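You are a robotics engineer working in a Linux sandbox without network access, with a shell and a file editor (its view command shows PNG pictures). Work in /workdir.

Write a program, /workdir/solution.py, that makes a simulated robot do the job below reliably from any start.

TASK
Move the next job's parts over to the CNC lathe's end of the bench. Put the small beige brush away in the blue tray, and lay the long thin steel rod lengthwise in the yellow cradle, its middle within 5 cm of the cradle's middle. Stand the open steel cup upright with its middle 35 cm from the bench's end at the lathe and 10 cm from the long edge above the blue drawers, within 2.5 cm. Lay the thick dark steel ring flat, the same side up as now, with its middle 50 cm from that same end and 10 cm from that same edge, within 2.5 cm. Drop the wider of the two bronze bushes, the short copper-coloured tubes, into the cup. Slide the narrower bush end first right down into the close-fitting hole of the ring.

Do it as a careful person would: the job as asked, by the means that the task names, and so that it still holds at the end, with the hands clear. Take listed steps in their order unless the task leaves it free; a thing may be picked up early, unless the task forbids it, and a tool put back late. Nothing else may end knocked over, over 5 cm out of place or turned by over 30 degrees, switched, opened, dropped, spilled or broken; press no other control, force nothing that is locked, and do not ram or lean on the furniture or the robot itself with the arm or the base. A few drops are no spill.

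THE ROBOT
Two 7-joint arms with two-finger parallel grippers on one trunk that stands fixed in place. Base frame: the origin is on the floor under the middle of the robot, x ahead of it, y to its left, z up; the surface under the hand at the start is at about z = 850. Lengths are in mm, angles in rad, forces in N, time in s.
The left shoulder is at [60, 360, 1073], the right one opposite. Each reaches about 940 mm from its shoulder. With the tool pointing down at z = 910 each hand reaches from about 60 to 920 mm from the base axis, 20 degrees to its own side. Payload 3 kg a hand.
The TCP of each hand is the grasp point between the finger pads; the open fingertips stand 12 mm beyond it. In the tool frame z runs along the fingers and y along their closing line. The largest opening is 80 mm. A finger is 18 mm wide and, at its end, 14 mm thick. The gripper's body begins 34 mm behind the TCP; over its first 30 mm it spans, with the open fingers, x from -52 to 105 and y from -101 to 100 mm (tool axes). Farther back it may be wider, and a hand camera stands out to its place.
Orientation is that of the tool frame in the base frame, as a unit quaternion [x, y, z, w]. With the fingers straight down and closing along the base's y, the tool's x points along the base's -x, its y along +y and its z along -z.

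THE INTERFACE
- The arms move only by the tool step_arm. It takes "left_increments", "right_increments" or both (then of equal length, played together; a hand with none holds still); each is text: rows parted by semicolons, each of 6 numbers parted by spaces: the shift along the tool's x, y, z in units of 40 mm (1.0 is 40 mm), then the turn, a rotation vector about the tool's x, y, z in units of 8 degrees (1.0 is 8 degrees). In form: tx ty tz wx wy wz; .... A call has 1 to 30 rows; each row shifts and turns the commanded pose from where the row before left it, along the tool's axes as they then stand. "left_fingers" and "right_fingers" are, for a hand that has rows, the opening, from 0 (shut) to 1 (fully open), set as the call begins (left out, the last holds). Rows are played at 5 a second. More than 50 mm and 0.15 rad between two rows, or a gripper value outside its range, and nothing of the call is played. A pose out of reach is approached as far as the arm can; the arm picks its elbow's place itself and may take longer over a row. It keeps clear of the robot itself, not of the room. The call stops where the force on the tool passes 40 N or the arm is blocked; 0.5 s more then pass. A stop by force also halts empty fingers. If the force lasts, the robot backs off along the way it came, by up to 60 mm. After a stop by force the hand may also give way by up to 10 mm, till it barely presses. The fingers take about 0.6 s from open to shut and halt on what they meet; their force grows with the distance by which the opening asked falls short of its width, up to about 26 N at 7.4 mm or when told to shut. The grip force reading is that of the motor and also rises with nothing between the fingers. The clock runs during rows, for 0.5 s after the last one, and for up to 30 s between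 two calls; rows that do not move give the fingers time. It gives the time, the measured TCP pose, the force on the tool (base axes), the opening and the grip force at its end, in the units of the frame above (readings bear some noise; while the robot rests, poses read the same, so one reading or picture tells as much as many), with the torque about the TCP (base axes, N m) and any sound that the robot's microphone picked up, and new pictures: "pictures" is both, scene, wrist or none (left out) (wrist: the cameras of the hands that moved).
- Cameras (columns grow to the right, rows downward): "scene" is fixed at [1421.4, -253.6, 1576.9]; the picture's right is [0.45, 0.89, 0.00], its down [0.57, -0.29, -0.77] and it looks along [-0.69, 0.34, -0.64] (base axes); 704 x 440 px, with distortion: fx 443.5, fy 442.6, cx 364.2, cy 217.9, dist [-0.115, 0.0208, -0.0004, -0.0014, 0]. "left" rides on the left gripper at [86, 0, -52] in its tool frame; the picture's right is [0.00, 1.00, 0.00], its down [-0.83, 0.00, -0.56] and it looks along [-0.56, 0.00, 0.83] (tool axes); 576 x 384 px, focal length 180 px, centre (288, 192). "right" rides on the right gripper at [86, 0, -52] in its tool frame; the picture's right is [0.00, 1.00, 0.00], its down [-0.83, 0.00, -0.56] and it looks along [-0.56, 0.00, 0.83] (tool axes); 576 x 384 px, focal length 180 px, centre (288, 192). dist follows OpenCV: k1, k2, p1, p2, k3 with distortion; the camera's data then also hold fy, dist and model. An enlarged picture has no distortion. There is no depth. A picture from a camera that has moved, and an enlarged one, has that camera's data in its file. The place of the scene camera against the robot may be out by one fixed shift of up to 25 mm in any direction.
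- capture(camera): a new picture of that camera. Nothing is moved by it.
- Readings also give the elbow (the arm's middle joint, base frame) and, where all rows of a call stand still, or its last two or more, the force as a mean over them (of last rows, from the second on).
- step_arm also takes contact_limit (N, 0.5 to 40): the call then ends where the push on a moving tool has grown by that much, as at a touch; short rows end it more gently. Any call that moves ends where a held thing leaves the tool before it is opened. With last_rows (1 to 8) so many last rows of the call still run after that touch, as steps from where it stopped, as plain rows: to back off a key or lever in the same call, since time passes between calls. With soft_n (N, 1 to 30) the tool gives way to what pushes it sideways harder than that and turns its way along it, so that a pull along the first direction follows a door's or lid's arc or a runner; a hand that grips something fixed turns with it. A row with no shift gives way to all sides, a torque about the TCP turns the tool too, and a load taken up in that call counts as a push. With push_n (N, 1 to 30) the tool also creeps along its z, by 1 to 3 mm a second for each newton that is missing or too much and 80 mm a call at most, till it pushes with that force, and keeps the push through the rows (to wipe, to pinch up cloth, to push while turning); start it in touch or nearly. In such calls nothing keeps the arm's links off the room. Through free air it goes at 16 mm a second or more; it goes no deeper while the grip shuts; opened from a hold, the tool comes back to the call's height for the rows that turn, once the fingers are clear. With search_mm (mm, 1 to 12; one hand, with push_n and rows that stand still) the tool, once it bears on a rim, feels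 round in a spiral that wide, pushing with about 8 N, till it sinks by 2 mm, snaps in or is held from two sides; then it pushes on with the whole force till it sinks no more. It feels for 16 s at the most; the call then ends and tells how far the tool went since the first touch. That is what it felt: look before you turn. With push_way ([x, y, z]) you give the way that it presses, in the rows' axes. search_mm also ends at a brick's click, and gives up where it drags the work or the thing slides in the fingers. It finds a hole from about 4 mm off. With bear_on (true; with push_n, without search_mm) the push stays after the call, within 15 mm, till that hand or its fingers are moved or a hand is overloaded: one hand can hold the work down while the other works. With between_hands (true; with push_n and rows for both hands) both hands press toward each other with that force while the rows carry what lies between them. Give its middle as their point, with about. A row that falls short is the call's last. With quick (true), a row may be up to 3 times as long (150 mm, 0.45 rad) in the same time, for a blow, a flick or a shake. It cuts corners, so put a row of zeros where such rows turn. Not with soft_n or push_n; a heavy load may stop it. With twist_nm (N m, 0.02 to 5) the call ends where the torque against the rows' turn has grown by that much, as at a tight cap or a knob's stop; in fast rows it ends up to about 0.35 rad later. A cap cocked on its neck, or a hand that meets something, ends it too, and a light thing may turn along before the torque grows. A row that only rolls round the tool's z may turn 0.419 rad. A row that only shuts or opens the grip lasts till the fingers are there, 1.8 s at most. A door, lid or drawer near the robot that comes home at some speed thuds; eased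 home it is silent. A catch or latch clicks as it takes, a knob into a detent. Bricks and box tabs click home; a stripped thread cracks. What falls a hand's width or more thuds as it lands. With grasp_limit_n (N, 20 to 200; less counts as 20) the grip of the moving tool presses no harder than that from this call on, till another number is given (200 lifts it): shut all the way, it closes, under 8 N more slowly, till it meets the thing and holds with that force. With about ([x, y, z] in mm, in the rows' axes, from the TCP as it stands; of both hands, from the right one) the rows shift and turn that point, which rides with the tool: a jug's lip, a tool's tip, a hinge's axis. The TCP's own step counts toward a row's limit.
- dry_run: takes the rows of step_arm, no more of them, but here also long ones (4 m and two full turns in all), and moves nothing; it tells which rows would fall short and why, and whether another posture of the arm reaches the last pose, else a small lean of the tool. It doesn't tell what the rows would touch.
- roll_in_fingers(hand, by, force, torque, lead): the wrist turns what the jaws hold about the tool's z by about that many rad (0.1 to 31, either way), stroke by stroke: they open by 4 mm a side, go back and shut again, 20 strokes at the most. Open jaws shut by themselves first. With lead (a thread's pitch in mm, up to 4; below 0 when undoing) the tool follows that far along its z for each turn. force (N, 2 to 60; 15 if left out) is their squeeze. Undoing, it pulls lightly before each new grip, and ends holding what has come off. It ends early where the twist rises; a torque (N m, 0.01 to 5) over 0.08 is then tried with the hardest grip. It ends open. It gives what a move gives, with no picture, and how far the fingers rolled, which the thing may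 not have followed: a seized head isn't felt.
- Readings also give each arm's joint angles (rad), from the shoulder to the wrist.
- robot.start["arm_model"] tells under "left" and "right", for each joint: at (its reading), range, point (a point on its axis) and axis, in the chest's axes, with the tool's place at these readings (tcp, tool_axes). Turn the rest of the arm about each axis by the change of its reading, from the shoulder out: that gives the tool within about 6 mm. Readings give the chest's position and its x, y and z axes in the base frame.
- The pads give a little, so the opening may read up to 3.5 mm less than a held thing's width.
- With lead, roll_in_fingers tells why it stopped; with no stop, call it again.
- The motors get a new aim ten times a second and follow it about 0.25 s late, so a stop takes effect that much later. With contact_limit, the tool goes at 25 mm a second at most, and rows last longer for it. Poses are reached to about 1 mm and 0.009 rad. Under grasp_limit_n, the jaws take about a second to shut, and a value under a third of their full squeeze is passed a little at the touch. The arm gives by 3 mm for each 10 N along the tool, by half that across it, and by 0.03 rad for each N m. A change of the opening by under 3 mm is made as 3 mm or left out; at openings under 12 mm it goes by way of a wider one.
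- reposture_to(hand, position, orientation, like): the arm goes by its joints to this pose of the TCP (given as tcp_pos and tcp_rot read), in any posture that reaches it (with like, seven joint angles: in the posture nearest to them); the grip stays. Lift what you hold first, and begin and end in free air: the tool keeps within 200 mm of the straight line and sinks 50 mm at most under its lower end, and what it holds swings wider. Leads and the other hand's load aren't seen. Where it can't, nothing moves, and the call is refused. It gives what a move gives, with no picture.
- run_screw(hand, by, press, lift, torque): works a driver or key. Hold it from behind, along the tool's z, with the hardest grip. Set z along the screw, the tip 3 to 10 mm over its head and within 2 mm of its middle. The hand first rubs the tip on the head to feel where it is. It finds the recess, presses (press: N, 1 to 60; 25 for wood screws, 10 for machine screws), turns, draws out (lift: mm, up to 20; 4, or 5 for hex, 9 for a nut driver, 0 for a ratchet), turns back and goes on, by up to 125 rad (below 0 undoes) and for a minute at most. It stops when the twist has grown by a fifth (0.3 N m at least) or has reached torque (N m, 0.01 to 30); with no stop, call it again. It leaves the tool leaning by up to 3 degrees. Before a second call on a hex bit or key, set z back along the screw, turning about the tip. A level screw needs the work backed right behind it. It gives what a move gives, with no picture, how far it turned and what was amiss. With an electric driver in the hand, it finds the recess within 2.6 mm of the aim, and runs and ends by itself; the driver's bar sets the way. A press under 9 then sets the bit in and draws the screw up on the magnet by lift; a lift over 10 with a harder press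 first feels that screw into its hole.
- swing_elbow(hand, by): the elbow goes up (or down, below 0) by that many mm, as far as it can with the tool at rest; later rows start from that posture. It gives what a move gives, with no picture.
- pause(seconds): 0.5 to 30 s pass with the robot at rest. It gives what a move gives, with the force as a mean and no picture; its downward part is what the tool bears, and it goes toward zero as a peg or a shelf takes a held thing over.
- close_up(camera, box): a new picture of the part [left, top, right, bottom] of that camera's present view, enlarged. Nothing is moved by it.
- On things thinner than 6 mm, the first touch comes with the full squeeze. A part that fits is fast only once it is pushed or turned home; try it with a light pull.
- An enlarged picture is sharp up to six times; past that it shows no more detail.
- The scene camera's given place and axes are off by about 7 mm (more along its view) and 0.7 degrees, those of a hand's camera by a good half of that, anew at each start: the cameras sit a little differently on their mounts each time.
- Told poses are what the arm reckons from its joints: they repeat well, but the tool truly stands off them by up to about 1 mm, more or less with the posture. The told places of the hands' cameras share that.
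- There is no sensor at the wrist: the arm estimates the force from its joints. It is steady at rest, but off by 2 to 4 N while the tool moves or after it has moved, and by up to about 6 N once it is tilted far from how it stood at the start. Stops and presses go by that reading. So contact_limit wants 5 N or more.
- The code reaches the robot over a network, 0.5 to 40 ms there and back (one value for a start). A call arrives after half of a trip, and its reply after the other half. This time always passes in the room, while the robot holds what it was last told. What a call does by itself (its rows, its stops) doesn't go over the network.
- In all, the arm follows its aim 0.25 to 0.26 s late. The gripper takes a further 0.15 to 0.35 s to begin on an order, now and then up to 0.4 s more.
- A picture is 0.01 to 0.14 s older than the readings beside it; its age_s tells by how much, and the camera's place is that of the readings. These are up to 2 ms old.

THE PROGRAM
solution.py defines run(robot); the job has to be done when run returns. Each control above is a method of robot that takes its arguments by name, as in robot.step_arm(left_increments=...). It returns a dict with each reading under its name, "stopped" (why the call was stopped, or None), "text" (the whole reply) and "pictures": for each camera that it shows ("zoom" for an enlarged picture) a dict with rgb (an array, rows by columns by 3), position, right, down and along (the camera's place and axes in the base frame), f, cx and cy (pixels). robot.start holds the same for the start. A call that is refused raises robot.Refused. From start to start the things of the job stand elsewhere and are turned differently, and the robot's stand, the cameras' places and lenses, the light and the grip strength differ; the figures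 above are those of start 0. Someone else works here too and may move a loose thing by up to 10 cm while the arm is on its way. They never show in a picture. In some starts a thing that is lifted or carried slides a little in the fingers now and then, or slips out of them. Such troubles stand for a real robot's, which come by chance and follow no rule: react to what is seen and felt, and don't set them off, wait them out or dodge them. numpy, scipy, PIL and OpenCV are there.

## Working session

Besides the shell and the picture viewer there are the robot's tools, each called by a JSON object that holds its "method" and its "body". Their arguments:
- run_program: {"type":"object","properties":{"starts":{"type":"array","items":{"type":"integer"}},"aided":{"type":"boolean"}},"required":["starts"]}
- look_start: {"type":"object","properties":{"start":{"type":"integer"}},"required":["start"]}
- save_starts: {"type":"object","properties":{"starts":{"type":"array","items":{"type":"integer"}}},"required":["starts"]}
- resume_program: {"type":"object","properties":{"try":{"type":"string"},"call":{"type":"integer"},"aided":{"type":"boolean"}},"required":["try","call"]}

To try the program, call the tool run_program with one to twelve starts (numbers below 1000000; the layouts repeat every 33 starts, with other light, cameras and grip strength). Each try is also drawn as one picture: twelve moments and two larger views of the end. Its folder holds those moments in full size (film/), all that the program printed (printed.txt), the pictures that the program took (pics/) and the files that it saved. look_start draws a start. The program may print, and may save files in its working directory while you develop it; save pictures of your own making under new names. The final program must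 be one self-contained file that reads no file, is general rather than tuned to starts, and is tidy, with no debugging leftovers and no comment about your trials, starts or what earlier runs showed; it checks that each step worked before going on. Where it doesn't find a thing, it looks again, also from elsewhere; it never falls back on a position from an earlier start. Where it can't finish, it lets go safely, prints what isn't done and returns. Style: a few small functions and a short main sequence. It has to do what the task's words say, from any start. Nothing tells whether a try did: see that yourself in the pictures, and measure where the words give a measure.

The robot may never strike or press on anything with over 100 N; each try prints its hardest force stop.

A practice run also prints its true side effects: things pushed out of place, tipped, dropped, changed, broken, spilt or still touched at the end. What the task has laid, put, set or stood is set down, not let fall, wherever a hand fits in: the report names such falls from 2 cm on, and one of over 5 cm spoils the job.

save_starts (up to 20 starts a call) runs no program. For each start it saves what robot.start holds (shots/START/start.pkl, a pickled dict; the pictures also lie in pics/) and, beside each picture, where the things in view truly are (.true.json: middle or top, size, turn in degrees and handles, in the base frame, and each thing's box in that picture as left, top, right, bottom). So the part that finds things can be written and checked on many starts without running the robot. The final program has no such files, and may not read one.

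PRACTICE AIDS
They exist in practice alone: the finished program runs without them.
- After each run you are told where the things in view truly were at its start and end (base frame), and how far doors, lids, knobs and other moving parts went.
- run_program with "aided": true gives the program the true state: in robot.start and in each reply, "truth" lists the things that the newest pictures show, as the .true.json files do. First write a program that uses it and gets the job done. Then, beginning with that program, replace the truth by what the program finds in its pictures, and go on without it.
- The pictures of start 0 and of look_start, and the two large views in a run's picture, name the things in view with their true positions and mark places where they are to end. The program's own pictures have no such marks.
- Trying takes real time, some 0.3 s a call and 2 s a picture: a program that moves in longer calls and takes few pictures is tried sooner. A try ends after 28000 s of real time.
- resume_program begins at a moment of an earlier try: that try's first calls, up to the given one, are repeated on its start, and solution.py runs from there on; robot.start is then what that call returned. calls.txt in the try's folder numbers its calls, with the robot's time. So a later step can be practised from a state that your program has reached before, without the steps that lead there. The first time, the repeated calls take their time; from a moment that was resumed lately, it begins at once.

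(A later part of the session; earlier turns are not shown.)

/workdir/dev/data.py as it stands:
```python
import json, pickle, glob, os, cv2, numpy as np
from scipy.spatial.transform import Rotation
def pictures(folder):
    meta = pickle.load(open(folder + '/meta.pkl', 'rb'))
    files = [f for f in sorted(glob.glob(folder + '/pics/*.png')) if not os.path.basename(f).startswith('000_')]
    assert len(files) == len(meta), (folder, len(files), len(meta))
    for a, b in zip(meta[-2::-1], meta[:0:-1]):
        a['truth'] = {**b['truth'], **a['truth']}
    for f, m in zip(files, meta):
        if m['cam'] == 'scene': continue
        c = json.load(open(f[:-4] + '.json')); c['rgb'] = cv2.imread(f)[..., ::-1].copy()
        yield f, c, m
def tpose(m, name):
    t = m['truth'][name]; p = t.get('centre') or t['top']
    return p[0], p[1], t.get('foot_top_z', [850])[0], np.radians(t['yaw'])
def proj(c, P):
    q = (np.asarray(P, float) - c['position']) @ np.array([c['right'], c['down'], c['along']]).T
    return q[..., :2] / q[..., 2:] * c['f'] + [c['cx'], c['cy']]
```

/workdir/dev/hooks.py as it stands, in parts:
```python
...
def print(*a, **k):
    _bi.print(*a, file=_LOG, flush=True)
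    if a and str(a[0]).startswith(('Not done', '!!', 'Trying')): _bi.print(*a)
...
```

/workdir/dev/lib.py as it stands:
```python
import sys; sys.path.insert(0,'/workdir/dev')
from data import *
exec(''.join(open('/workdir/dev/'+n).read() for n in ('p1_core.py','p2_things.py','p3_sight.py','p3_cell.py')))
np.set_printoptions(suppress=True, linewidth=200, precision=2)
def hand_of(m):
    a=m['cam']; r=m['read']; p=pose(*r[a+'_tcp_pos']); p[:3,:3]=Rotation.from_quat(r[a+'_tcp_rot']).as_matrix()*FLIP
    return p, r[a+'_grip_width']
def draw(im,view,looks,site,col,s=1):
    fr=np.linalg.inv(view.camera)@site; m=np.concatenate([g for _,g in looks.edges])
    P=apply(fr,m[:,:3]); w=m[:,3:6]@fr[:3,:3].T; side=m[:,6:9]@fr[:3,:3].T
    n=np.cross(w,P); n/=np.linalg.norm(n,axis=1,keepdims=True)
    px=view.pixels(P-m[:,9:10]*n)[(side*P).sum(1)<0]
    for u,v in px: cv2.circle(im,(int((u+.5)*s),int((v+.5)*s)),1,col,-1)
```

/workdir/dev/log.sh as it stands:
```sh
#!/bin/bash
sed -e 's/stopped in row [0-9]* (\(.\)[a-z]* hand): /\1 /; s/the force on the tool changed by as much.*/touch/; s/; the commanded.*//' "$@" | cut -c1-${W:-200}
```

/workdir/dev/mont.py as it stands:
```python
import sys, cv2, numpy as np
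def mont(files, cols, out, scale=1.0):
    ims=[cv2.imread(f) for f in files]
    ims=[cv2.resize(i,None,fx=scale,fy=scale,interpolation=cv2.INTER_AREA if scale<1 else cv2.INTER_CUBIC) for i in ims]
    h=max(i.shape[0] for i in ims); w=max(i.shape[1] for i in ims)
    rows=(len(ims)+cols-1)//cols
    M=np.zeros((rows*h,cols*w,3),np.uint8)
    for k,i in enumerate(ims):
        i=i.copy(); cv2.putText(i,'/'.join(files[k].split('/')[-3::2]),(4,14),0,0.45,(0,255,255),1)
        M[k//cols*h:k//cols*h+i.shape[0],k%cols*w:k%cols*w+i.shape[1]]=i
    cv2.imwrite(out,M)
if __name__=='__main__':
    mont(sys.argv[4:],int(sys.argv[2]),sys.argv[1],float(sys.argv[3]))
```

{"method": "run_program", "body": {"starts": [66,67,69,71,74,75,76,77], "aided": true}}

```text
start 66: the program ran to its end; ended at 411 s after 186 calls; force stops 0; side effects: none; picture: runs/012_start66/film.png
truly, at the start (base frame, mm): small hand brush middle [840.0, -150.0, 877.0], turned 0.0 degrees; bush tray top [949.0, 218.0, 854.0], turned 126.0 degrees; long drift middle [796.0, 498.0, 858.0], turned 8.0 degrees; yellow cradle seat top [840.0, -150.0, 877.0], turned -90.0 degrees; steel housing middle [621.0, 160.0, 880.0], turned -159.0 degrees; bench front strip top [695.0, 150.0, 850.0], turned -90.0 degrees; ring gauge middle [750.0, 90.0, 862.0], turned -90.0 degrees; large bronze bush middle [707.0, 175.0, 867.0], turned -16.0 degrees; small bronze bush middle [687.0, 367.0, 867.0], turned -169.0 degrees; ring gauge bore top [750.0, 90.0, 850.0], turned -90.0 degrees; lathe emergency stop middle [490.0, -545.0, 1205.0], slid to 0.0 (shut 0.0, open 7.0)
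truly, at the end (base frame, mm): small hand brush middle [947.0, 234.0, 871.0], turned -42.0 degrees; bush tray top [949.0, 218.0, 854.0], turned 126.0 degrees; long drift middle [841.0, -144.0, 868.0], turned 90.0 degrees; yellow cradle seat top [840.0, -150.0, 877.0], turned -90.0 degrees; steel housing middle [671.0, -200.0, 880.0], turned 171.0 degrees; bench front strip top [695.0, 150.0, 850.0], turned -90.0 degrees; ring gauge middle [671.0, -47.0, 862.0], turned -92.0 degrees; large bronze bush middle [670.0, -197.0, 875.0], turned -45.0 degrees; small bronze bush middle [671.0, -48.0, 867.0], turned 160.0 degrees; ring gauge bore top [671.0, -47.0, 850.0], turned -92.0 degrees; lube button middle [450.0, -562.0, 1078.0], slid to -0.0 (shut 0.0, open 4.0); lathe emergency stop middle [490.0, -545.0, 1205.0], slid to 0.0 (shut 0.0, open 7.0); spindle jog button middle [550.0, -562.0, 1078.0], slid to -0.0 (shut 0.0, open 4.0); turret index button middle [650.0, -562.0, 1078.0], slid to -0.0 (shut 0.0, open 4.0); work light switch middle [660.0, -557.0, 1208.0], turned to 30.0 degrees (shut -30.0, open 30.0); chuck button middle [750.0, -562.0, 1078.0], slid to -0.0 (shut 0.0, open 4.0)
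truly, parts that move: lathe emergency stop slides from 0 (shut) to 7 (open) mm: 0 at the start, 0 to 0 on the way, 0 at the end; lube button slides from 0 (shut) to 4 (open) mm: -0 at the start, -0 to -0 on the way, -0 at the end; spindle jog button slides from 0 (shut) to 4 (open) mm: -0 at the start, -0 to -0 on the way, -0 at the end; turret index button slides from 0 (shut) to 4 (open) mm: -0 at the start, -0 to -0 on the way, -0 at the end; work light switch turns from -30 (shut) to 30 (open) degrees: 30 at the start, 30 to 30 on the way, 30 at the end; chuck button slides from 0 (shut) to 4 (open) mm: -0 at the start, -0 to -0 on the way, -0 at the end; right bench drawer slides from 0 (shut) to 400 (open) mm: 0 at the start, 0 to 0 on the way, 0 at the end; cycle stop button slides from 0 (shut) to 4 (open) mm: -0 at the start, -0 to -0 on the way, -0 at the end

start 67: the program ran to its end; ended at 396 s after 188 calls; force stops 0; side effects: none; picture: runs/012_start67/film.png
truly, at the start (base frame, mm): small hand brush middle [790.0, -250.0, 877.0], turned 0.0 degrees; bush tray top [847.0, 39.0, 854.0], turned -169.0 degrees; long drift middle [680.0, 359.0, 858.0], turned 120.0 degrees; yellow cradle seat top [790.0, -250.0, 877.0], turned -90.0 degrees; steel housing middle [593.0, -34.0, 880.0], turned 121.0 degrees; bench front strip top [645.0, 50.0, 850.0], turned -90.0 degrees; ring gauge middle [593.0, -174.0, 862.0], turned 34.0 degrees; large bronze bush middle [598.0, 181.0, 867.0], turned 81.0 degrees; small bronze bush middle [580.0, 110.0, 867.0], turned -90.0 degrees; ring gauge bore top [593.0, -174.0, 850.0], turned 34.0 degrees; yellow cradle middle [790.0, -250.0, 881.0], turned -90.0 degrees; work light switch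 middle [610.0, -657.0, 1208.0], turned to 30.0 degrees (shut -30.0, open 30.0); turret index button middle [600.0, -662.0, 1078.0], slid to -0.0 (shut 0.0, open 4.0); right bench drawer middle [697.0, -267.0, 734.0], slid to 0.0 (shut 0.0, open 400.0); chuck button middle [700.0, -662.0, 1078.0], slid to -0.0 (shut 0.0, open 4.0); speed dial middle [750.0, -657.0, 1208.0], turned to 0.0 degrees (shut -50.0, open 50.0)
truly, at the end (base frame, mm): small hand brush middle [834.0, 36.0, 871.0], turned 12.0 degrees; bush tray top [847.0, 39.0, 854.0], turned -169.0 degrees; long drift middle [791.0, -245.0, 868.0], turned 90.0 degrees; yellow cradle seat top [790.0, -250.0, 877.0], turned -90.0 degrees; steel housing middle [621.0, -298.0, 880.0], turned 91.0 degrees; bench front strip top [645.0, 50.0, 850.0], turned -90.0 degrees; ring gauge middle [619.0, -151.0, 862.0], turned 47.0 degrees; large bronze bush middle [621.0, -299.0, 875.0], turned 36.0 degrees; small bronze bush middle [619.0, -151.0, 867.0], turned -115.0 degrees; ring gauge bore top [619.0, -151.0, 850.0], turned 47.0 degrees; spindle jog button middle [500.0, -662.0, 1078.0], slid to -0.0 (shut 0.0, open 4.0); lathe emergency stop middle [440.0, -645.0, 1205.0], slid to 0.0 (shut 0.0, open 7.0); lube button middle [400.0, -662.0, 1078.0], slid to -0.0 (shut 0.0, open 4.0); turret index button middle [600.0, -662.0, 1078.0], slid to -0.0 (shut 0.0, open 4.0); work light switch middle [610.0, -657.0, 1208.0], turned to 30.0 degrees (shut -30.0, open 30.0); chuck button middle [700.0, -662.0, 1078.0], slid to -0.0 (shut 0.0, open 4.0)
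truly, parts that move: work light switch turns from -30 (shut) to 30 (open) degrees: 30 at the start, 30 to 30 on the way, 30 at the end; turret index button slides from 0 (shut) to 4 (open) mm: -0 at the start, -0 to -0 on the way, -0 at the end; right bench drawer slides from 0 (shut) to 400 (open) mm: 0 at the start, 0 to 0 on the way, 0 at the end; chuck button slides from 0 (shut) to 4 (open) mm: -0 at the start, -0 to -0 on the way, -0 at the end; speed dial turns from -50 (shut) to 50 (open) degrees: 0 at the start, 0 to 0 on the way, 0 at the end; spindle jog button slides from 0 (shut) to 4 (open) mm: -0 at the start, -0 to -0 on the way, -0 at the end; kitchen scale tare button slides from 0 (shut) to 2 (open) mm: -0 at the start, -0 to -0 on the way, -0 at the end; left bench drawer slides from 0 (shut) to 400 (open) mm: 0 at the start, 0 to 0 on the way, 0 at the end
Trying again, as the cup was lost on the way.

start 69: the program ran to its end; ended at 462 s after 218 calls; force stops 0; side effects: none; picture: runs/012_start69/film.png
truly, at the start (base frame, mm): small hand brush middle [840.0, -200.0, 877.0], turned 0.0 degrees; bush tray top [972.0, 321.0, 854.0], turned 52.0 degrees; long drift middle [785.0, 338.0, 858.0], turned -102.0 degrees; yellow cradle seat top [840.0, -200.0, 877.0], turned -90.0 degrees; steel housing middle [639.0, -35.0, 880.0], turned -170.0 degrees; bench front strip top [695.0, 100.0, 850.0], turned -90.0 degrees; ring gauge middle [738.0, 27.0, 862.0], turned 6.0 degrees; large bronze bush middle [680.0, 313.0, 867.0], turned -42.0 degrees; small bronze bush middle [615.0, 220.0, 867.0], turned -91.0 degrees; ring gauge bore top [738.0, 27.0, 850.0], turned 6.0 degrees; yellow cradle middle [840.0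, -200.0, 881.0], turned -90.0 degrees; right bench drawer middle [747.0, -217.0, 734.0], slid to 0.0 (shut 0.0, open 400.0)
truly, at the end (base frame, mm): small hand brush middle [963.0, 306.0, 871.0], turned 16.0 degrees; bush tray top [972.0, 321.0, 854.0], turned 52.0 degrees; long drift middle [843.0, -208.0, 868.0], turned -90.0 degrees; yellow cradle seat top [839.0, -200.0, 877.0], turned -90.0 degrees; steel housing middle [672.0, -251.0, 880.0], turned 175.0 degrees; bench front strip top [695.0, 100.0, 850.0], turned -90.0 degrees; ring gauge middle [673.0, -97.0, 862.0], turned 22.0 degrees; large bronze bush middle [672.0, -251.0, 875.0], turned -88.0 degrees; small bronze bush middle [673.0, -97.0, 867.0], turned -103.0 degrees; ring gauge bore top [673.0, -97.0, 850.0], turned 22.0 degrees; spindle jog button middle [550.0, -612.0, 1078.0], slid to -0.0 (shut 0.0, open 4.0); turret index button middle [650.0, -612.0, 1078.0], slid to -0.0 (shut 0.0, open 4.0); chuck button middle [750.0, -612.0, 1078.0], slid to -0.0 (shut 0.0, open 4.0)
truly, parts that move: right bench drawer slides from 0 (shut) to 400 (open) mm: 0 at the start, 0 to 0 on the way, 0 at the end; turret index button slides from 0 (shut) to 4 (open) mm: -0 at the start, -0 to -0 on the way, -0 at the end; chuck button slides from 0 (shut) to 4 (open) mm: -0 at the start, -0 to -0 on the way, -0 at the end; kitchen scale tare button slides from 0 (shut) to 2 (open) mm: -0 at the start, -0 to -0 on the way, -0 at the end; left bench drawer slides from 0 (shut) to 400 (open) mm: 0 at the start, 0 to 0 on the way, 0 at the end; cycle stop button slides from 0 (shut) to 4 (open) mm: -0 at the start, -0 to -0 on the way, -0 at the end; cycle start button slides from 0 (shut) to 4 (open) mm: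 -0 at the start, -0 to -0 on the way, -0 at the end; mode dial turns from -30 (shut) to 30 (open) degrees: 30 at the start, 30 to 30 on the way, 30 at the end

start 71: the program ran to its end; ended at 457 s after 214 calls; force stops 0; side effects: none; picture: runs/012_start71/film.png
truly, at the start (base frame, mm): small hand brush middle [790.0, -250.0, 877.0], turned 0.0 degrees; bush tray top [859.0, 78.0, 854.0], turned -83.0 degrees; long drift middle [768.0, 446.0, 858.0], turned 12.0 degrees; yellow cradle seat top [790.0, -250.0, 877.0], turned -90.0 degrees; steel housing middle [625.0, -221.0, 880.0], turned -4.0 degrees; bench front strip top [645.0, 50.0, 850.0], turned -90.0 degrees; ring gauge middle [700.0, -10.0, 862.0], turned -90.0 degrees; large bronze bush middle [718.0, 281.0, 867.0], turned 139.0 degrees; small bronze bush middle [645.0, 194.0, 867.0], turned 168.0 degrees; ring gauge bore top [700.0, -10.0, 850.0], turned -90.0 degrees; yellow cradle middle [790.0, -250.0, 881.0], turned -90.0 degrees; blue bush tray middle [859.0, 78.0, 865.0], turned -83.0 degrees; left bench drawer middle [697.0, 367.0, 734.0], slid to 0.0 (shut 0.0, open 400.0); kitchen scale tare button middle [804.0, 545.0, 869.0], slid to -0.0 (shut 0.0, open 2.0)
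truly, at the end (base frame, mm): small hand brush middle [858.0, 77.0, 871.0], turned -46.0 degrees; bush tray top [859.0, 78.0, 854.0], turned -83.0 degrees; long drift middle [791.0, -242.0, 868.0], turned 90.0 degrees; yellow cradle seat top [790.0, -250.0, 877.0], turned -90.0 degrees; steel housing middle [618.0, -302.0, 880.0], turned -19.0 degrees; bench front strip top [645.0, 50.0, 850.0], turned -90.0 degrees; ring gauge middle [616.0, -153.0, 862.0], turned -103.0 degrees; large bronze bush middle [623.0, -300.0, 875.0], turned 87.0 degrees; small bronze bush middle [616.0, -153.0, 867.0], turned 135.0 degrees; ring gauge bore top [616.0, -153.0, 850.0], turned -103.0 degrees; spindle jog button middle [500.0, -662.0, 1078.0], slid to -0.0 (shut 0.0, open 4.0); lathe emergency stop middle [440.0, -645.0, 1205.0], slid to 0.0 (shut 0.0, open 7.0); lube button middle [400.0, -662.0, 1078.0], slid to -0.0 (shut 0.0, open 4.0); turret index button middle [600.0, -662.0, 1078.0], slid to -0.0 (shut 0.0, open 4.0); work light switch middle [610.0, -657.0, 1208.0], turned to 30.0 degrees (shut -30.0, open 30.0); chuck button middle [700.0, -662.0, 1078.0], slid to -0.0 (shut 0.0, open 4.0)
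truly, parts that move: left bench drawer slides from 0 (shut) to 400 (open) mm: 0 at the start, 0 to 0 on the way, 0 at the end; kitchen scale tare button slides from 0 (shut) to 2 (open) mm: -0 at the start, -0 to -0 on the way, -0 at the end; lathe emergency stop slides from 0 (shut) to 7 (open) mm: 0 at the start, 0 to 0 on the way, 0 at the end; spindle jog button slides from 0 (shut) to 4 (open) mm: -0 at the start, -0 to -0 on the way, -0 at the end; lube button slides from 0 (shut) to 4 (open) mm: -0 at the start, -0 to -0 on the way, -0 at the end; turret index button slides from 0 (shut) to 4 (open) mm: -0 at the start, -0 to -0 on the way, -0 at the end; work light switch turns from -30 (shut) to 30 (open) degrees: 30 at the start, 30 to 30 on the way, 30 at the end; chuck button slides from 0 (shut) to 4 (open) mm: -0 at the start, -0 to -0 on the way, -0 at the end
Trying again, as the wide bush was lost on the way.

start 74: the program ran to its end; ended at 425 s after 192 calls; force stops 0; side effects: none; picture: runs/012_start74/film.png
truly, at the start (base frame, mm): small hand brush middle [790.0, -200.0, 877.0], turned 0.0 degrees; bush tray top [938.0, 281.0, 854.0], turned 145.0 degrees; long drift middle [560.0, 266.0, 858.0], turned 112.0 degrees; yellow cradle seat top [790.0, -200.0, 877.0], turned -90.0 degrees; steel housing middle [577.0, -24.0, 880.0], turned -165.0 degrees; bench front strip top [645.0, 100.0, 850.0], turned -90.0 degrees; ring gauge middle [765.0, 119.0, 862.0], turned -108.0 degrees; large bronze bush middle [683.0, 330.0, 867.0], turned -131.0 degrees; small bronze bush middle [655.0, 231.0, 867.0], turned 174.0 degrees; ring gauge bore top [765.0, 119.0, 850.0], turned -108.0 degrees; work light switch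 middle [610.0, -607.0, 1208.0], turned to 30.0 degrees (shut -30.0, open 30.0); speed dial middle [750.0, -607.0, 1208.0], turned to 0.0 degrees (shut -50.0, open 50.0); lathe emergency stop middle [440.0, -595.0, 1205.0], slid to 0.0 (shut 0.0, open 7.0); turret index button middle [600.0, -612.0, 1078.0], slid to -0.0 (shut 0.0, open 4.0); yellow cradle middle [790.0, -200.0, 881.0], turned -90.0 degrees; chuck button middle [700.0, -612.0, 1078.0], slid to -0.0 (shut 0.0, open 4.0)
truly, at the end (base frame, mm): small hand brush middle [930.0, 296.0, 871.0], turned 169.0 degrees; bush tray top [938.0, 281.0, 854.0], turned 145.0 degrees; long drift middle [789.0, -197.0, 868.0], turned 90.0 degrees; yellow cradle seat top [790.0, -200.0, 877.0], turned -90.0 degrees; steel housing middle [619.0, -248.0, 880.0], turned 180.0 degrees; bench front strip top [645.0, 100.0, 850.0], turned -90.0 degrees; ring gauge middle [634.0, -6.0, 862.0], turned -101.0 degrees; large bronze bush middle [619.0, -246.0, 875.0], turned -176.0 degrees; small bronze bush middle [634.0, -6.0, 867.0], turned 137.0 degrees; ring gauge bore top [634.0, -6.0, 850.0], turned -101.0 degrees; lathe emergency stop middle [440.0, -595.0, 1205.0], slid to 0.0 (shut 0.0, open 7.0); lube button middle [400.0, -612.0, 1078.0], slid to -0.0 (shut 0.0, open 4.0); turret index button middle [600.0, -612.0, 1078.0], slid to -0.0 (shut 0.0, open 4.0); work light switch middle [610.0, -607.0, 1208.0], turned to 30.0 degrees (shut -30.0, open 30.0); chuck button middle [700.0, -612.0, 1078.0], slid to -0.0 (shut 0.0, open 4.0); speed dial middle [750.0, -607.0, 1208.0], turned to 0.0 degrees (shut -50.0, open 50.0)
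truly, parts that move: work light switch turns from -30 (shut) to 30 (open) degrees: 30 at the start, 30 to 30 on the way, 30 at the end; speed dial turns from -50 (shut) to 50 (open) degrees: 0 at the start, 0 to 0 on the way, 0 at the end; lathe emergency stop slides from 0 (shut) to 7 (open) mm: 0 at the start, 0 to 0 on the way, 0 at the end; turret index button slides from 0 (shut) to 4 (open) mm: -0 at the start, -0 to -0 on the way, -0 at the end; chuck button slides from 0 (shut) to 4 (open) mm: -0 at the start, -0 to -0 on the way, -0 at the end; lube button slides from 0 (shut) to 4 (open) mm: -0 at the start, -0 to -0 on the way, -0 at the end; left bench drawer slides from 0 (shut) to 400 (open) mm: 0 at the start, 0 to 0 on the way, 0 at the end; kitchen scale tare button slides from 0 (shut) to 2 (open) mm: -0 at the start, -0 to -0 on the way, -0 at the end
Trying again, as the narrow bush does not go in.
Not done: no hand can bring the ring to its place

start 75: the program ran to its end; ended at 523 s after 247 calls; force stops 0; side effects: none; picture: runs/012_start75/film.png
truly, at the start (base frame, mm): small hand brush middle [790.0, -200.0, 877.0], turned 0.0 degrees; bush tray top [957.0, 199.0, 854.0], turned -106.0 degrees; long drift middle [592.0, 391.0, 858.0], turned 119.0 degrees; yellow cradle seat top [790.0, -200.0, 877.0], turned -90.0 degrees; steel housing middle [565.0, -93.0, 880.0], turned 168.0 degrees; bench front strip top [645.0, 100.0, 850.0], turned -90.0 degrees; ring gauge middle [684.0, 49.0, 862.0], turned -163.0 degrees; large bronze bush middle [699.0, 214.0, 867.0], turned 97.0 degrees; small bronze bush middle [603.0, 188.0, 867.0], turned 50.0 degrees; ring gauge bore top [684.0, 49.0, 850.0], turned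 -163.0 degrees; work light switch middle [610.0, -607.0, 1208.0], turned to 30.0 degrees (shut -30.0, open 30.0); lathe emergency stop middle [440.0, -595.0, 1205.0], slid to 0.0 (shut 0.0, open 7.0); turret index button middle [600.0, -612.0, 1078.0], slid to -0.0 (shut 0.0, open 4.0); spindle jog button middle [500.0, -612.0, 1078.0], slid to -0.0 (shut 0.0, open 4.0); yellow cradle middle [790.0, -200.0, 881.0], turned -90.0 degrees; chuck button middle [700.0, -612.0, 1078.0], slid to -0.0 (shut 0.0, open 4.0)
truly, at the end (base frame, mm): small hand brush middle [957.0, 181.0, 871.0], turned 169.0 degrees; bush tray top [957.0, 199.0, 854.0], turned -106.0 degrees; long drift middle [790.0, -191.0, 868.0], turned 90.0 degrees; yellow cradle seat top [790.0, -200.0, 877.0], turned -90.0 degrees; steel housing middle [622.0, -246.0, 880.0], turned 153.0 degrees; bench front strip top [645.0, 100.0, 850.0], turned -90.0 degrees; ring gauge middle [619.0, -98.0, 862.0], turned -163.0 degrees; large bronze bush middle [621.0, -245.0, 875.0], turned 81.0 degrees; small bronze bush middle [619.0, -98.0, 867.0], turned 19.0 degrees; ring gauge bore top [619.0, -98.0, 850.0], turned -163.0 degrees; spindle jog button middle [500.0, -612.0, 1078.0], slid to -0.0 (shut 0.0, open 4.0); lathe emergency stop middle [440.0, -595.0, 1205.0], slid to 0.0 (shut 0.0, open 7.0); lube button middle [400.0, -612.0, 1078.0], slid to -0.0 (shut 0.0, open 4.0); turret index button middle [600.0, -612.0, 1078.0], slid to -0.0 (shut 0.0, open 4.0); work light switch middle [610.0, -607.0, 1208.0], turned to 30.0 degrees (shut -30.0, open 30.0); chuck button middle [700.0, -612.0, 1078.0], slid to -0.0 (shut 0.0, open 4.0)
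truly, parts that move: work light switch turns from -30 (shut) to 30 (open) degrees: 30 at the start, 30 to 30 on the way, 30 at the end; lathe emergency stop slides from 0 (shut) to 7 (open) mm: 0 at the start, 0 to 0 on the way, 0 at the end; turret index button slides from 0 (shut) to 4 (open) mm: -0 at the start, -0 to -0 on the way, -0 at the end; spindle jog button slides from 0 (shut) to 4 (open) mm: -0 at the start, -0 to -0 on the way, -0 at the end; chuck button slides from 0 (shut) to 4 (open) mm: -0 at the start, -0 to -0 on the way, -0 at the end; speed dial turns from -50 (shut) to 50 (open) degrees: 0 at the start, 0 to 0 on the way, 0 at the end; left bench drawer slides from 0 (shut) to 400 (open) mm: 0 at the start, 0 to 0 on the way, 0 at the end; kitchen scale tare button slides from 0 (shut) to 2 (open) mm: -0 at the start, -0 to -0 on the way, -0 at the end
Trying again, as the brush was lost on the way.
Trying again, as the brush was lost on the way.
Trying again, as the rod was lost on the way.

start 76: the program ran to its end; ended at 860 s after 414 calls; force stops 0; side effects: swarf brush tipped; picture: runs/012_start76/film.png
truly, at the start (base frame, mm): small hand brush middle [790.0, -250.0, 877.0], turned 0.0 degrees; bush tray top [929.0, 226.0, 854.0], turned -157.0 degrees; long drift middle [714.0, 410.0, 858.0], turned -153.0 degrees; yellow cradle seat top [790.0, -250.0, 877.0], turned -90.0 degrees; steel housing middle [634.0, -132.0, 880.0], turned -130.0 degrees; bench front strip top [645.0, 50.0, 850.0], turned -90.0 degrees; ring gauge middle [583.0, 78.0, 862.0], turned 98.0 degrees; large bronze bush middle [635.0, 156.0, 867.0], turned 5.0 degrees; small bronze bush middle [579.0, 151.0, 867.0], turned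 0.0 degrees; ring gauge bore top [583.0, 78.0, 850.0], turned 98.0 degrees; yellow cradle middle [790.0, -250.0, 881.0], turned -90.0 degrees; kitchen scale tare button middle [804.0, 545.0, 869.0], slid to -0.0 (shut 0.0, open 2.0); left bench drawer middle [697.0, 367.0, 734.0], slid to 0.0 (shut 0.0, open 400.0); blue bush tray middle [929.0, 226.0, 865.0], turned -157.0 degrees; work light switch middle [610.0, -657.0, 1208.0], turned to 30.0 degrees (shut -30.0, open 30.0)
truly, at the end (base frame, mm): small hand brush middle [918.0, 210.0, 871.0], turned -1.0 degrees; bush tray top [929.0, 226.0, 854.0], turned -157.0 degrees; long drift middle [791.0, -256.0, 868.0], turned -90.0 degrees; yellow cradle seat top [790.0, -250.0, 877.0], turned -90.0 degrees; steel housing middle [621.0, -300.0, 880.0], turned -145.0 degrees; bench front strip top [645.0, 50.0, 850.0], turned -90.0 degrees; ring gauge middle [660.0, 28.0, 862.0], turned 87.0 degrees; large bronze bush middle [621.0, -302.0, 875.0], turned -25.0 degrees; small bronze bush middle [648.0, 13.0, 892.0], turned -2.0 degrees; ring gauge bore top [660.0, 28.0, 850.0], turned 87.0 degrees; spindle jog button middle [500.0, -662.0, 1078.0], slid to -0.0 (shut 0.0, open 4.0); lathe emergency stop middle [440.0, -645.0, 1205.0], slid to 0.0 (shut 0.0, open 7.0); lube button middle [400.0, -662.0, 1078.0], slid to -0.0 (shut 0.0, open 4.0); turret index button middle [600.0, -662.0, 1078.0], slid to -0.0 (shut 0.0, open 4.0); work light switch middle [610.0, -657.0, 1208.0], turned to 30.0 degrees (shut -30.0, open 30.0); chuck button middle [700.0, -662.0, 1078.0], slid to -0.0 (shut 0.0, open 4.0)
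truly, parts that move: kitchen scale tare button slides from 0 (shut) to 2 (open) mm: -0 at the start, -0 to -0 on the way, -0 at the end; left bench drawer slides from 0 (shut) to 400 (open) mm: 0 at the start, 0 to 0 on the way, 0 at the end; work light switch turns from -30 (shut) to 30 (open) degrees: 30 at the start, 30 to 30 on the way, 30 at the end; spindle jog button slides from 0 (shut) to 4 (open) mm: -0 at the start, -0 to -0 on the way, -0 at the end; lathe emergency stop slides from 0 (shut) to 7 (open) mm: 0 at the start, 0 to 0 on the way, 0 at the end; lube button slides from 0 (shut) to 4 (open) mm: -0 at the start, -0 to -0 on the way, -0 at the end; turret index button slides from 0 (shut) to 4 (open) mm: -0 at the start, -0 to -0 on the way, -0 at the end; chuck button slides from 0 (shut) to 4 (open) mm: -0 at the start, -0 to -0 on the way, -0 at the end
Trying again, as the brush was lost on the way.
Trying again, as the ring was lost on the way.
Trying again, as the narrow bush does not go in.
Trying again, as the hand does not get down to the ring.
Trying again, as the hand does not get down to the ring.
Trying again, as the hand does not get down to the ring.
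Trying again, as the hand does not get down to the ring.
Trying again, as the hand does not get down to the ring.
Trying again, as the hand does not get down to the ring.
Trying again, as the hand does not get down to the ring.
Trying again, as the hand does not get down to the ring.
Trying again, as the hand does not get down to the ring.
Trying again, as the hand does not get down to the ring.
Trying again, as the hand does not get down to the ring.
Trying again, as the hand does not get down to the ring.
Not done: the brush was not found
Not done: the ring does not get to its place
Not done: no hand can bring the narrow bush to its place

start 77: the program ran to its end; ended at 396 s after 185 calls; force stops 0; side effects: none; picture: runs/012_start77/film.png
truly, at the start (base frame, mm): small hand brush middle [790.0, -200.0, 877.0], turned 0.0 degrees; bush tray top [940.0, 254.0, 854.0], turned 127.0 degrees; long drift middle [709.0, 402.0, 858.0], turned -179.0 degrees; yellow cradle seat top [790.0, -200.0, 877.0], turned -90.0 degrees; steel housing middle [564.0, 167.0, 880.0], turned 93.0 degrees; bench front strip top [645.0, 100.0, 850.0], turned -90.0 degrees; ring gauge middle [584.0, -128.0, 862.0], turned 90.0 degrees; large bronze bush middle [692.0, 222.0, 867.0], turned 50.0 degrees; small bronze bush middle [636.0, 132.0, 867.0], turned -5.0 degrees; ring gauge bore top [584.0, -128.0, 850.0], turned 90.0 degrees; yellow cradle middle [790.0, -200.0, 881.0], turned -90.0 degrees; work light switch middle [610.0, -607.0, 1208.0], turned to 30.0 degrees (shut -30.0, open 30.0); speed dial middle [750.0, -607.0, 1208.0], turned to 0.0 degrees (shut -50.0, open 50.0); turret index button middle [600.0, -612.0, 1078.0], slid to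 -0.0 (shut 0.0, open 4.0); chuck button middle [700.0, -612.0, 1078.0], slid to -0.0 (shut 0.0, open 4.0); lathe emergency stop middle [440.0, -595.0, 1205.0], slid to 0.0 (shut 0.0, open 7.0)
truly, at the end (base frame, mm): small hand brush middle [931.0, 268.0, 871.0], turned -5.0 degrees; bush tray top [940.0, 254.0, 854.0], turned 127.0 degrees; long drift middle [790.0, -203.0, 868.0], turned -90.0 degrees; yellow cradle seat top [790.0, -200.0, 877.0], turned -90.0 degrees; steel housing middle [620.0, -249.0, 880.0], turned 93.0 degrees; bench front strip top [645.0, 100.0, 850.0], turned -90.0 degrees; ring gauge middle [618.0, -98.0, 862.0], turned 106.0 degrees; large bronze bush middle [620.0, -248.0, 875.0], turned 20.0 degrees; small bronze bush middle [618.0, -98.0, 867.0], turned -20.0 degrees; ring gauge bore top [618.0, -98.0, 850.0], turned 106.0 degrees; spindle jog button middle [500.0, -612.0, 1078.0], slid to -0.0 (shut 0.0, open 4.0); lathe emergency stop middle [440.0, -595.0, 1205.0], slid to 0.0 (shut 0.0, open 7.0); lube button middle [400.0, -612.0, 1078.0], slid to -0.0 (shut 0.0, open 4.0); turret index button middle [600.0, -612.0, 1078.0], slid to -0.0 (shut 0.0, open 4.0); work light switch middle [610.0, -607.0, 1208.0], turned to 30.0 degrees (shut -30.0, open 30.0); chuck button middle [700.0, -612.0, 1078.0], slid to -0.0 (shut 0.0, open 4.0)
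truly, parts that move: work light switch turns from -30 (shut) to 30 (open) degrees: 30 at the start, 30 to 30 on the way, 30 at the end; speed dial turns from -50 (shut) to 50 (open) degrees: 0 at the start, 0 to 0 on the way, 0 at the end; turret index button slides from 0 (shut) to 4 (open) mm: -0 at the start, -0 to -0 on the way, -0 at the end; chuck button slides from 0 (shut) to 4 (open) mm: -0 at the start, -0 to -0 on the way, -0 at the end; lathe emergency stop slides from 0 (shut) to 7 (open) mm: 0 at the start, 0 to 0 on the way, 0 at the end; spindle jog button slides from 0 (shut) to 4 (open) mm: -0 at the start, -0 to -0 on the way, -0 at the end; lube button slides from 0 (shut) to 4 (open) mm: -0 at the start, -0 to -0 on the way, -0 at the end; kitchen scale tare button slides from 0 (shut) to 2 (open) mm: -0 at the start, -0 to -0 on the way, -0 at the end
```

```bash
cd /workdir && W=140 dev/log.sh runs/012_start74/log.txt | sed -n '/^narrow bush/,$p' | head -34; echo ======; W=140 dev/log.sh runs/012_start76/log.txt | sed -n '/^narrow bush/,$p' | head -30
```

```text
narrow bush left direct [654.2  231.98 880.    -0.26  -0.    -0.  ] [ 0.  0. 30.  0. -0. -0.]
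    [126] look l NARR 0.83 [ 0.8 -1.   0. ]
    [128] look l NARR 0.83 [ 0.3 -0.9  0. ]
    [134] look l RING 0.72 [-1.6 -0.4  0. ] | HELD [ 0.1 -0.8  0.6] tilt 1 w 31.3
      [136] stop [614.6, -103.5, 904.1] [3.2, -2.5, 1.3] 31.3 l touch
      [139] stop [617.9, -100.7, 902.1] [3.8, -0.6, -0.4] 30.3 l touch
   slide touch 4.3 gap 12.1 side -1
Trying again, as the narrow bush does not go in.
    [142] look l HELD [ 0.2 -0.6  0.9] tilt 8 w 30.3
    [144] look l HELD [-0.  -1.   0.3] tilt 8 w 30.3
      [146] stop [631.6, 99.3, 881.6] [3.5, 0.6, 2.3] 30.3 l touch
      [147] stop [631.8, 100.0, 881.5] [3.3, 1.1, 1.4] 30.3 l touch
   set down gap 1.5
    [151] look l NARR 0.82 [ 1.1 -0.9  0. ]
narrow bush right direct [629.49 100.34 880.     0.79  -0.    -0.  ] [ 0.  0. 30.  0. -0. -0.]
    [154] look r NARR 0.82 [ 0.4 -1.3  0. ]
    [156] look r NARR 0.79 [ 0.7 -0.8  0. ]
    [162] look r RING 0.71 [-1.5 -1.   0. ] | HELD [-0.2 -0.4  0.1] tilt 0 w 30.3
   slide touch 7.1 gap 0.0 side 1
      [170] stop [634.3, -5.0, 896.9] [0.7, -1.4, 1.1] 6.5 r touch
   press -0.2
    [174] look r NARR 0.91 [ 0.3 -0.1  1.5]
    [178] look l 
    [181] look r 
    [183] look r 
    [185] look r 
    [187] look r 
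    [189] look r 
Not done: no hand can bring the ring to its place
END {'brush': ([930.0, 296.0, 871.0], 169.0, 0), 'tray': ([938.0, 281.0, 854.0], 145.0, None), 'rod': ([789.0, -197.0, 868.0], 90.0, 0), 'cu
real 815 cpu 70
======
narrow bush right direct [579.14 149.15 880.     0.79  -0.    -0.  ] [ 0.  0. 30.  0. -0. -0.]
    [168] look r NARR 0.82 [ 0.5 -1.2  0. ]
    [170] look r NARR 0.81 [ 0.3 -1.2  0. ]
    [176] look r RING 0.74 [-2.1 -0.6  0. ] | HELD [-0.  -0.2 -0.4] tilt 1 w 31.3
      [178] stop [618.5, -144.2, 903.2] [-1.1, 0.7, 0.5] 31.3 r touch
      [181] stop [621.8, -148.5, 902.3] [-0.2, 1.2, 1.8] 30.9 r touch
   slide touch 5.2 gap 12.3 side 1
Trying again, as the narrow bush does not go in.
    [184] look r ring None [-170.3    5.2  -52. ] | HELD [ 0.6 -0.1 -0.6] tilt 6 w 30.3
    [186] look r ring None [-181.    29.8    0. ] | HELD [ 1.  -0.2  0. ] tilt 6 w 30.3
      [188] stop [651.2, 20.2, 906.2] [-1.2, 1.2, 1.9] 30.3 r touch
   set down gap 26.2
      [189] stop [651.2, 20.3, 906.2] [-1.3, 1.6, 1.6] 30.3 r touch
    [193] look r ring None [-181.    29.8    0. ] | NARR None [  1.3   1.5 -25. ]
    [196] look l ring None [-181.    29.8    0. ] | narr 0.42 [ 10.7  -6.2 -25. ]
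narrow bush left direct [659.86  11.52 880.    -0.52  -0.    -0.  ] [ 0.  0. 30.  0. -0. -0.]
    [198] look l ring None [-181.    29.8    0. ] | NARR None [ 10.7  -6.2 -25. ]
   replan
    [200] look l ring None [-181.    29.8    0. ] | narr 0.43 [  9.1  -4.9 -25. ]
narrow bush left direct [658.47  12.98 880.    -0.52  -0.    -0.  ] [ 0.  0. 30.  0. -0. -0.]
    [202] look l ring None [-181.    29.8    0. ] | NARR None [  9.1  -4.9 -25. ]
   replan
    [204] look l ring None [-181.    29.8    0. ] | narr 0.43 [  9.4  -4.7 -25. ]
narrow bush left direct [658.75  13.14 880.    -0.52  -0.    -0.  ] [ 0.  0. 30.  0. -0. -0.]
    [206] look l ring None [-181.    29.8    0. ] | NARR None [  9.4  -4.7 -25. ]
   replan
    [208] look l ring None [-181.    29.8    0. ] | narr 0.43 [  9.7  -4.9 -25. ]
narrow bush left direct [659.04  12.91 880.    -0.52  -0.    -0.  ] [ 0.  0. 30.  0. -0. -0.]
    [210] look l ring None [-181.    29.8    0. ] | NARR None [  9.7  -4.9 -25. ]
   replan
```

```bash
cd /workdir && W=140 dev/log.sh runs/012_start76/log.txt | sed -n '8,26p'; grep -h "slide touch\|press\|rod level" runs/012*/log.txt | paste -sd' ' | sed 's/  */ /g' | fold -w 200
```

```text
corner [ 521.    -649.302    0.   ] 0.715093156441176 (522.0, -650.0)
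brush right relay [ 801.72 -249.84  888.5    -0.04   -0.     -0.  ] [13.   0.  28.5  0.  -0.  -0. ]
    [20] look r BRUS 0.82 [-0.6 -1.2  0.   0. ]
    [22] look r BRUS 0.82 [-0.5 -0.9  0.   0. ]
    [28] look r HELD [-0.6 -0.1 -1. ] tilt 0 w 35.4
      [30] stop [680.7, 9.1, 879.3] [-0.1, 1.8, 0.7] 35.4 r touch
      [31] stop [679.7, 9.1, 879.1] [0.0, 2.0, 0.0] 35.4 r touch
   set down gap 0.6
    [35] look r BRUS 0.81 [-0.6 -0.5  0.   0. ]
brush left direct [681.47   9.56 878.03  -2.36  -0.37  -0.37] [-14.75   0.    28.03   0.     0.52  -0.  ]
    [38] look l BRUS 0.76 [ 0.  -1.3  0.   0. ]
    [40] look l BRUS 0.82 [ 1.1 -0.6  0.   0. ]
      [45] stop [804.5, 121.0, 953.7] [0.3, -0.1, 0.6] 0.0 l the held thing left the tool
Trying again, as the brush was lost on the way.
    [48] look l BRUS None [  5.2 -83.5   0.   -2.7] tilt 180
    [50] look l 
brush left direct [723.1   77.64 878.25  -1.47  -0.04   0.38] [27.31  0.   28.25  0.   -0.38 -0.  ]
    [52] look l BRUS 0.68 [-1.7  0.8  0.   3.1] tilt 180
    [54] look l BRUS 0.46 [-3.   0.2  0.   3.1] tilt 180
 rod level 0.7 0 rod level 0.6 -3 slide touch 5.1 gap 1.3 side 1 press 0.2 rod level 0.62 3 rod level 0.58 -3 slide touch 5.1 gap 6.9 side -1 press 0.0 rod level 0.62 0 rod level 0.66 0 slide touch 4.
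6 gap -0.1 side 1 press 0.6 rod level 0.7 0 rod level 0.63 0 slide touch 4.4 gap -0.5 side -1 press 1.0 rod level 0.38 0 slide touch 4.3 gap 12.1 side -1 slide touch 7.1 gap 0.0 side 1 press -0.2 rod 
level 0.63 0 rod level 0.69 3 slide touch 4.6 gap 0.6 side -1 press 0.3 rod level 0.49 3 rod level 0.44 0 slide touch 5.2 gap 12.3 side 1 rod level 0.57 0 rod level 0.56 0 slide touch 6.3 gap -0.3 sid
e 1 press 0.1
```

```bash
cd /workdir && for s in 67 71 75 76; do echo $s; W=130 dev/log.sh runs/012_start$s/log.txt | grep -B1 -A2 "left the tool" | grep -v Trying; done;  python3 - <<'E'
import sys; sys.path.insert(0,'dev')
from lib import *
for d in ('runs/012_start76',):
    for f,c,m in pictures(d):
        if m['n'] in (40,48,52,54): print(f,m['truth']['brush'])
E
python3 dev/mont.py /tmp/m.png 3 0.9 $(python3 - <<'E'
import sys; sys.path.insert(0,'dev')
from data import *
for f,c,m in pictures('runs/012_start76'):
    if m['n'] in (40,48,54,176,184,193): print(f)
E
)
```

```text
67
    [87] look r CUP 0.62 [-1.5 -0.3  0. ]
      [91] stop [593.3, -34.9, 948.5] [0.1, 0.0, -0.9] 45.6 r the held thing left the tool
    [95] look r CUP None [-240.   112.4    0. ]
71
    [149] look r WIDE 0.81 [-0.3 -1.4  0. ]
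      [153] stop [632.0, 0.2, 954.3] [-0.2, -0.1, -0.5] 21.7 r the held thing left the tool
    [157] look r WIDE None [-293.6   72.1    0. ]
75
    [22] look r BRUS 0.69 [-1.2  0.8  0.   0. ]
      [27] stop [723.7, -115.2, 953.9] [-0.4, -0.2, -0.1] 0.0 r the held thing left the tool
    [30] look r BRUS 0.78 [-0.9  1.4  0.   0. ] | narr 0.51 [ 81.9 -61.1   0. ]
--
    [60] look l BRUS 0.47 [-2.8  0.5  0.   0. ] | cup 0.55 [-132.2  -33.2   10.8]
      [65] stop [677.9, 120.8, 953.4] [0.9, 1.5, -1.5] 0.0 l the held thing left the tool
    [68] look l BRUS 0.75 [ 0.9  1.   0.  -3.1] | cup None [-132.2  -33.2   10.8]
--
    [113] look l ROD 0.64 [-1.7 -0.6  0.   0. ]
      [117] stop [683.3, 394.3, 924.2] [1.8, 1.4, -1.0] 0.0 l the held thing left the tool
    [120] look l ROD 0.62 [-1.5 -0.5  0.   0. ]
76
    [40] look l BRUS 0.82 [ 1.1 -0.6  0.   0. ]
      [45] stop [804.5, 121.0, 953.7] [0.3, -0.1, 0.6] 0.0 l the held thing left the tool
    [48] look l BRUS None [  5.2 -83.5   0.   -2.7] tilt 180
--
    [99] look r CRAD 0.85 [-2.7 -0.4  0.   0. ] | HELD [-1.5  0.1 -0.2] tilt 0 w 17.3
      [100] stop [789.6, -227.0, 907.9] [0.1, 1.8, 0.8] 0.0 r the held thing left the tool
      [101] stop [789.5, -226.2, 888.0] [-1.6, 2.2, 2.4] 0.0 r touch
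      [102] stop [789.4, -226.2, 888.0] [-1.5, 1.8, 2.1] 0.0 r touch
--
    [127] look r RING 0.76 [-0.7 -0.5  0. ]
      [131] stop [561.1, 91.6, 940.6] [-0.5, 1.1, 0.9] 0.0 r the held thing left the tool
    [134] look r RING 0.69 [-1.3  0.6  0. ]
runs/012_start76/pics/053_left.png {'centre': [671.0, 0.0, 867.0], 'size': [95.0, 36.0, 34.0], 'yaw': 44.0, 'tilt': 0, 'foot_top_z': [850.0, 884.0]}
runs/012_start76/pics/064_left.png {'centre': [725.0, 104.0, 867.0], 'size': [95.0, 36.0, 34.0], 'yaw': 95.0, 'tilt': 180, 'foot_top_z': [850.0, 884.0]}
runs/012_start76/pics/069_left.png {'centre': [725.0, 104.0, 867.0], 'size': [95.0, 36.0, 34.0], 'yaw': 95.0, 'tilt': 180, 'foot_top_z': [850.0, 884.0]}
runs/012_start76/pics/071_left.png {'centre': [725.0, 104.0, 867.0], 'size': [95.0, 36.0, 34.0], 'yaw': 95.0, 'tilt': 180, 'foot_top_z': [850.0, 884.0]}
```

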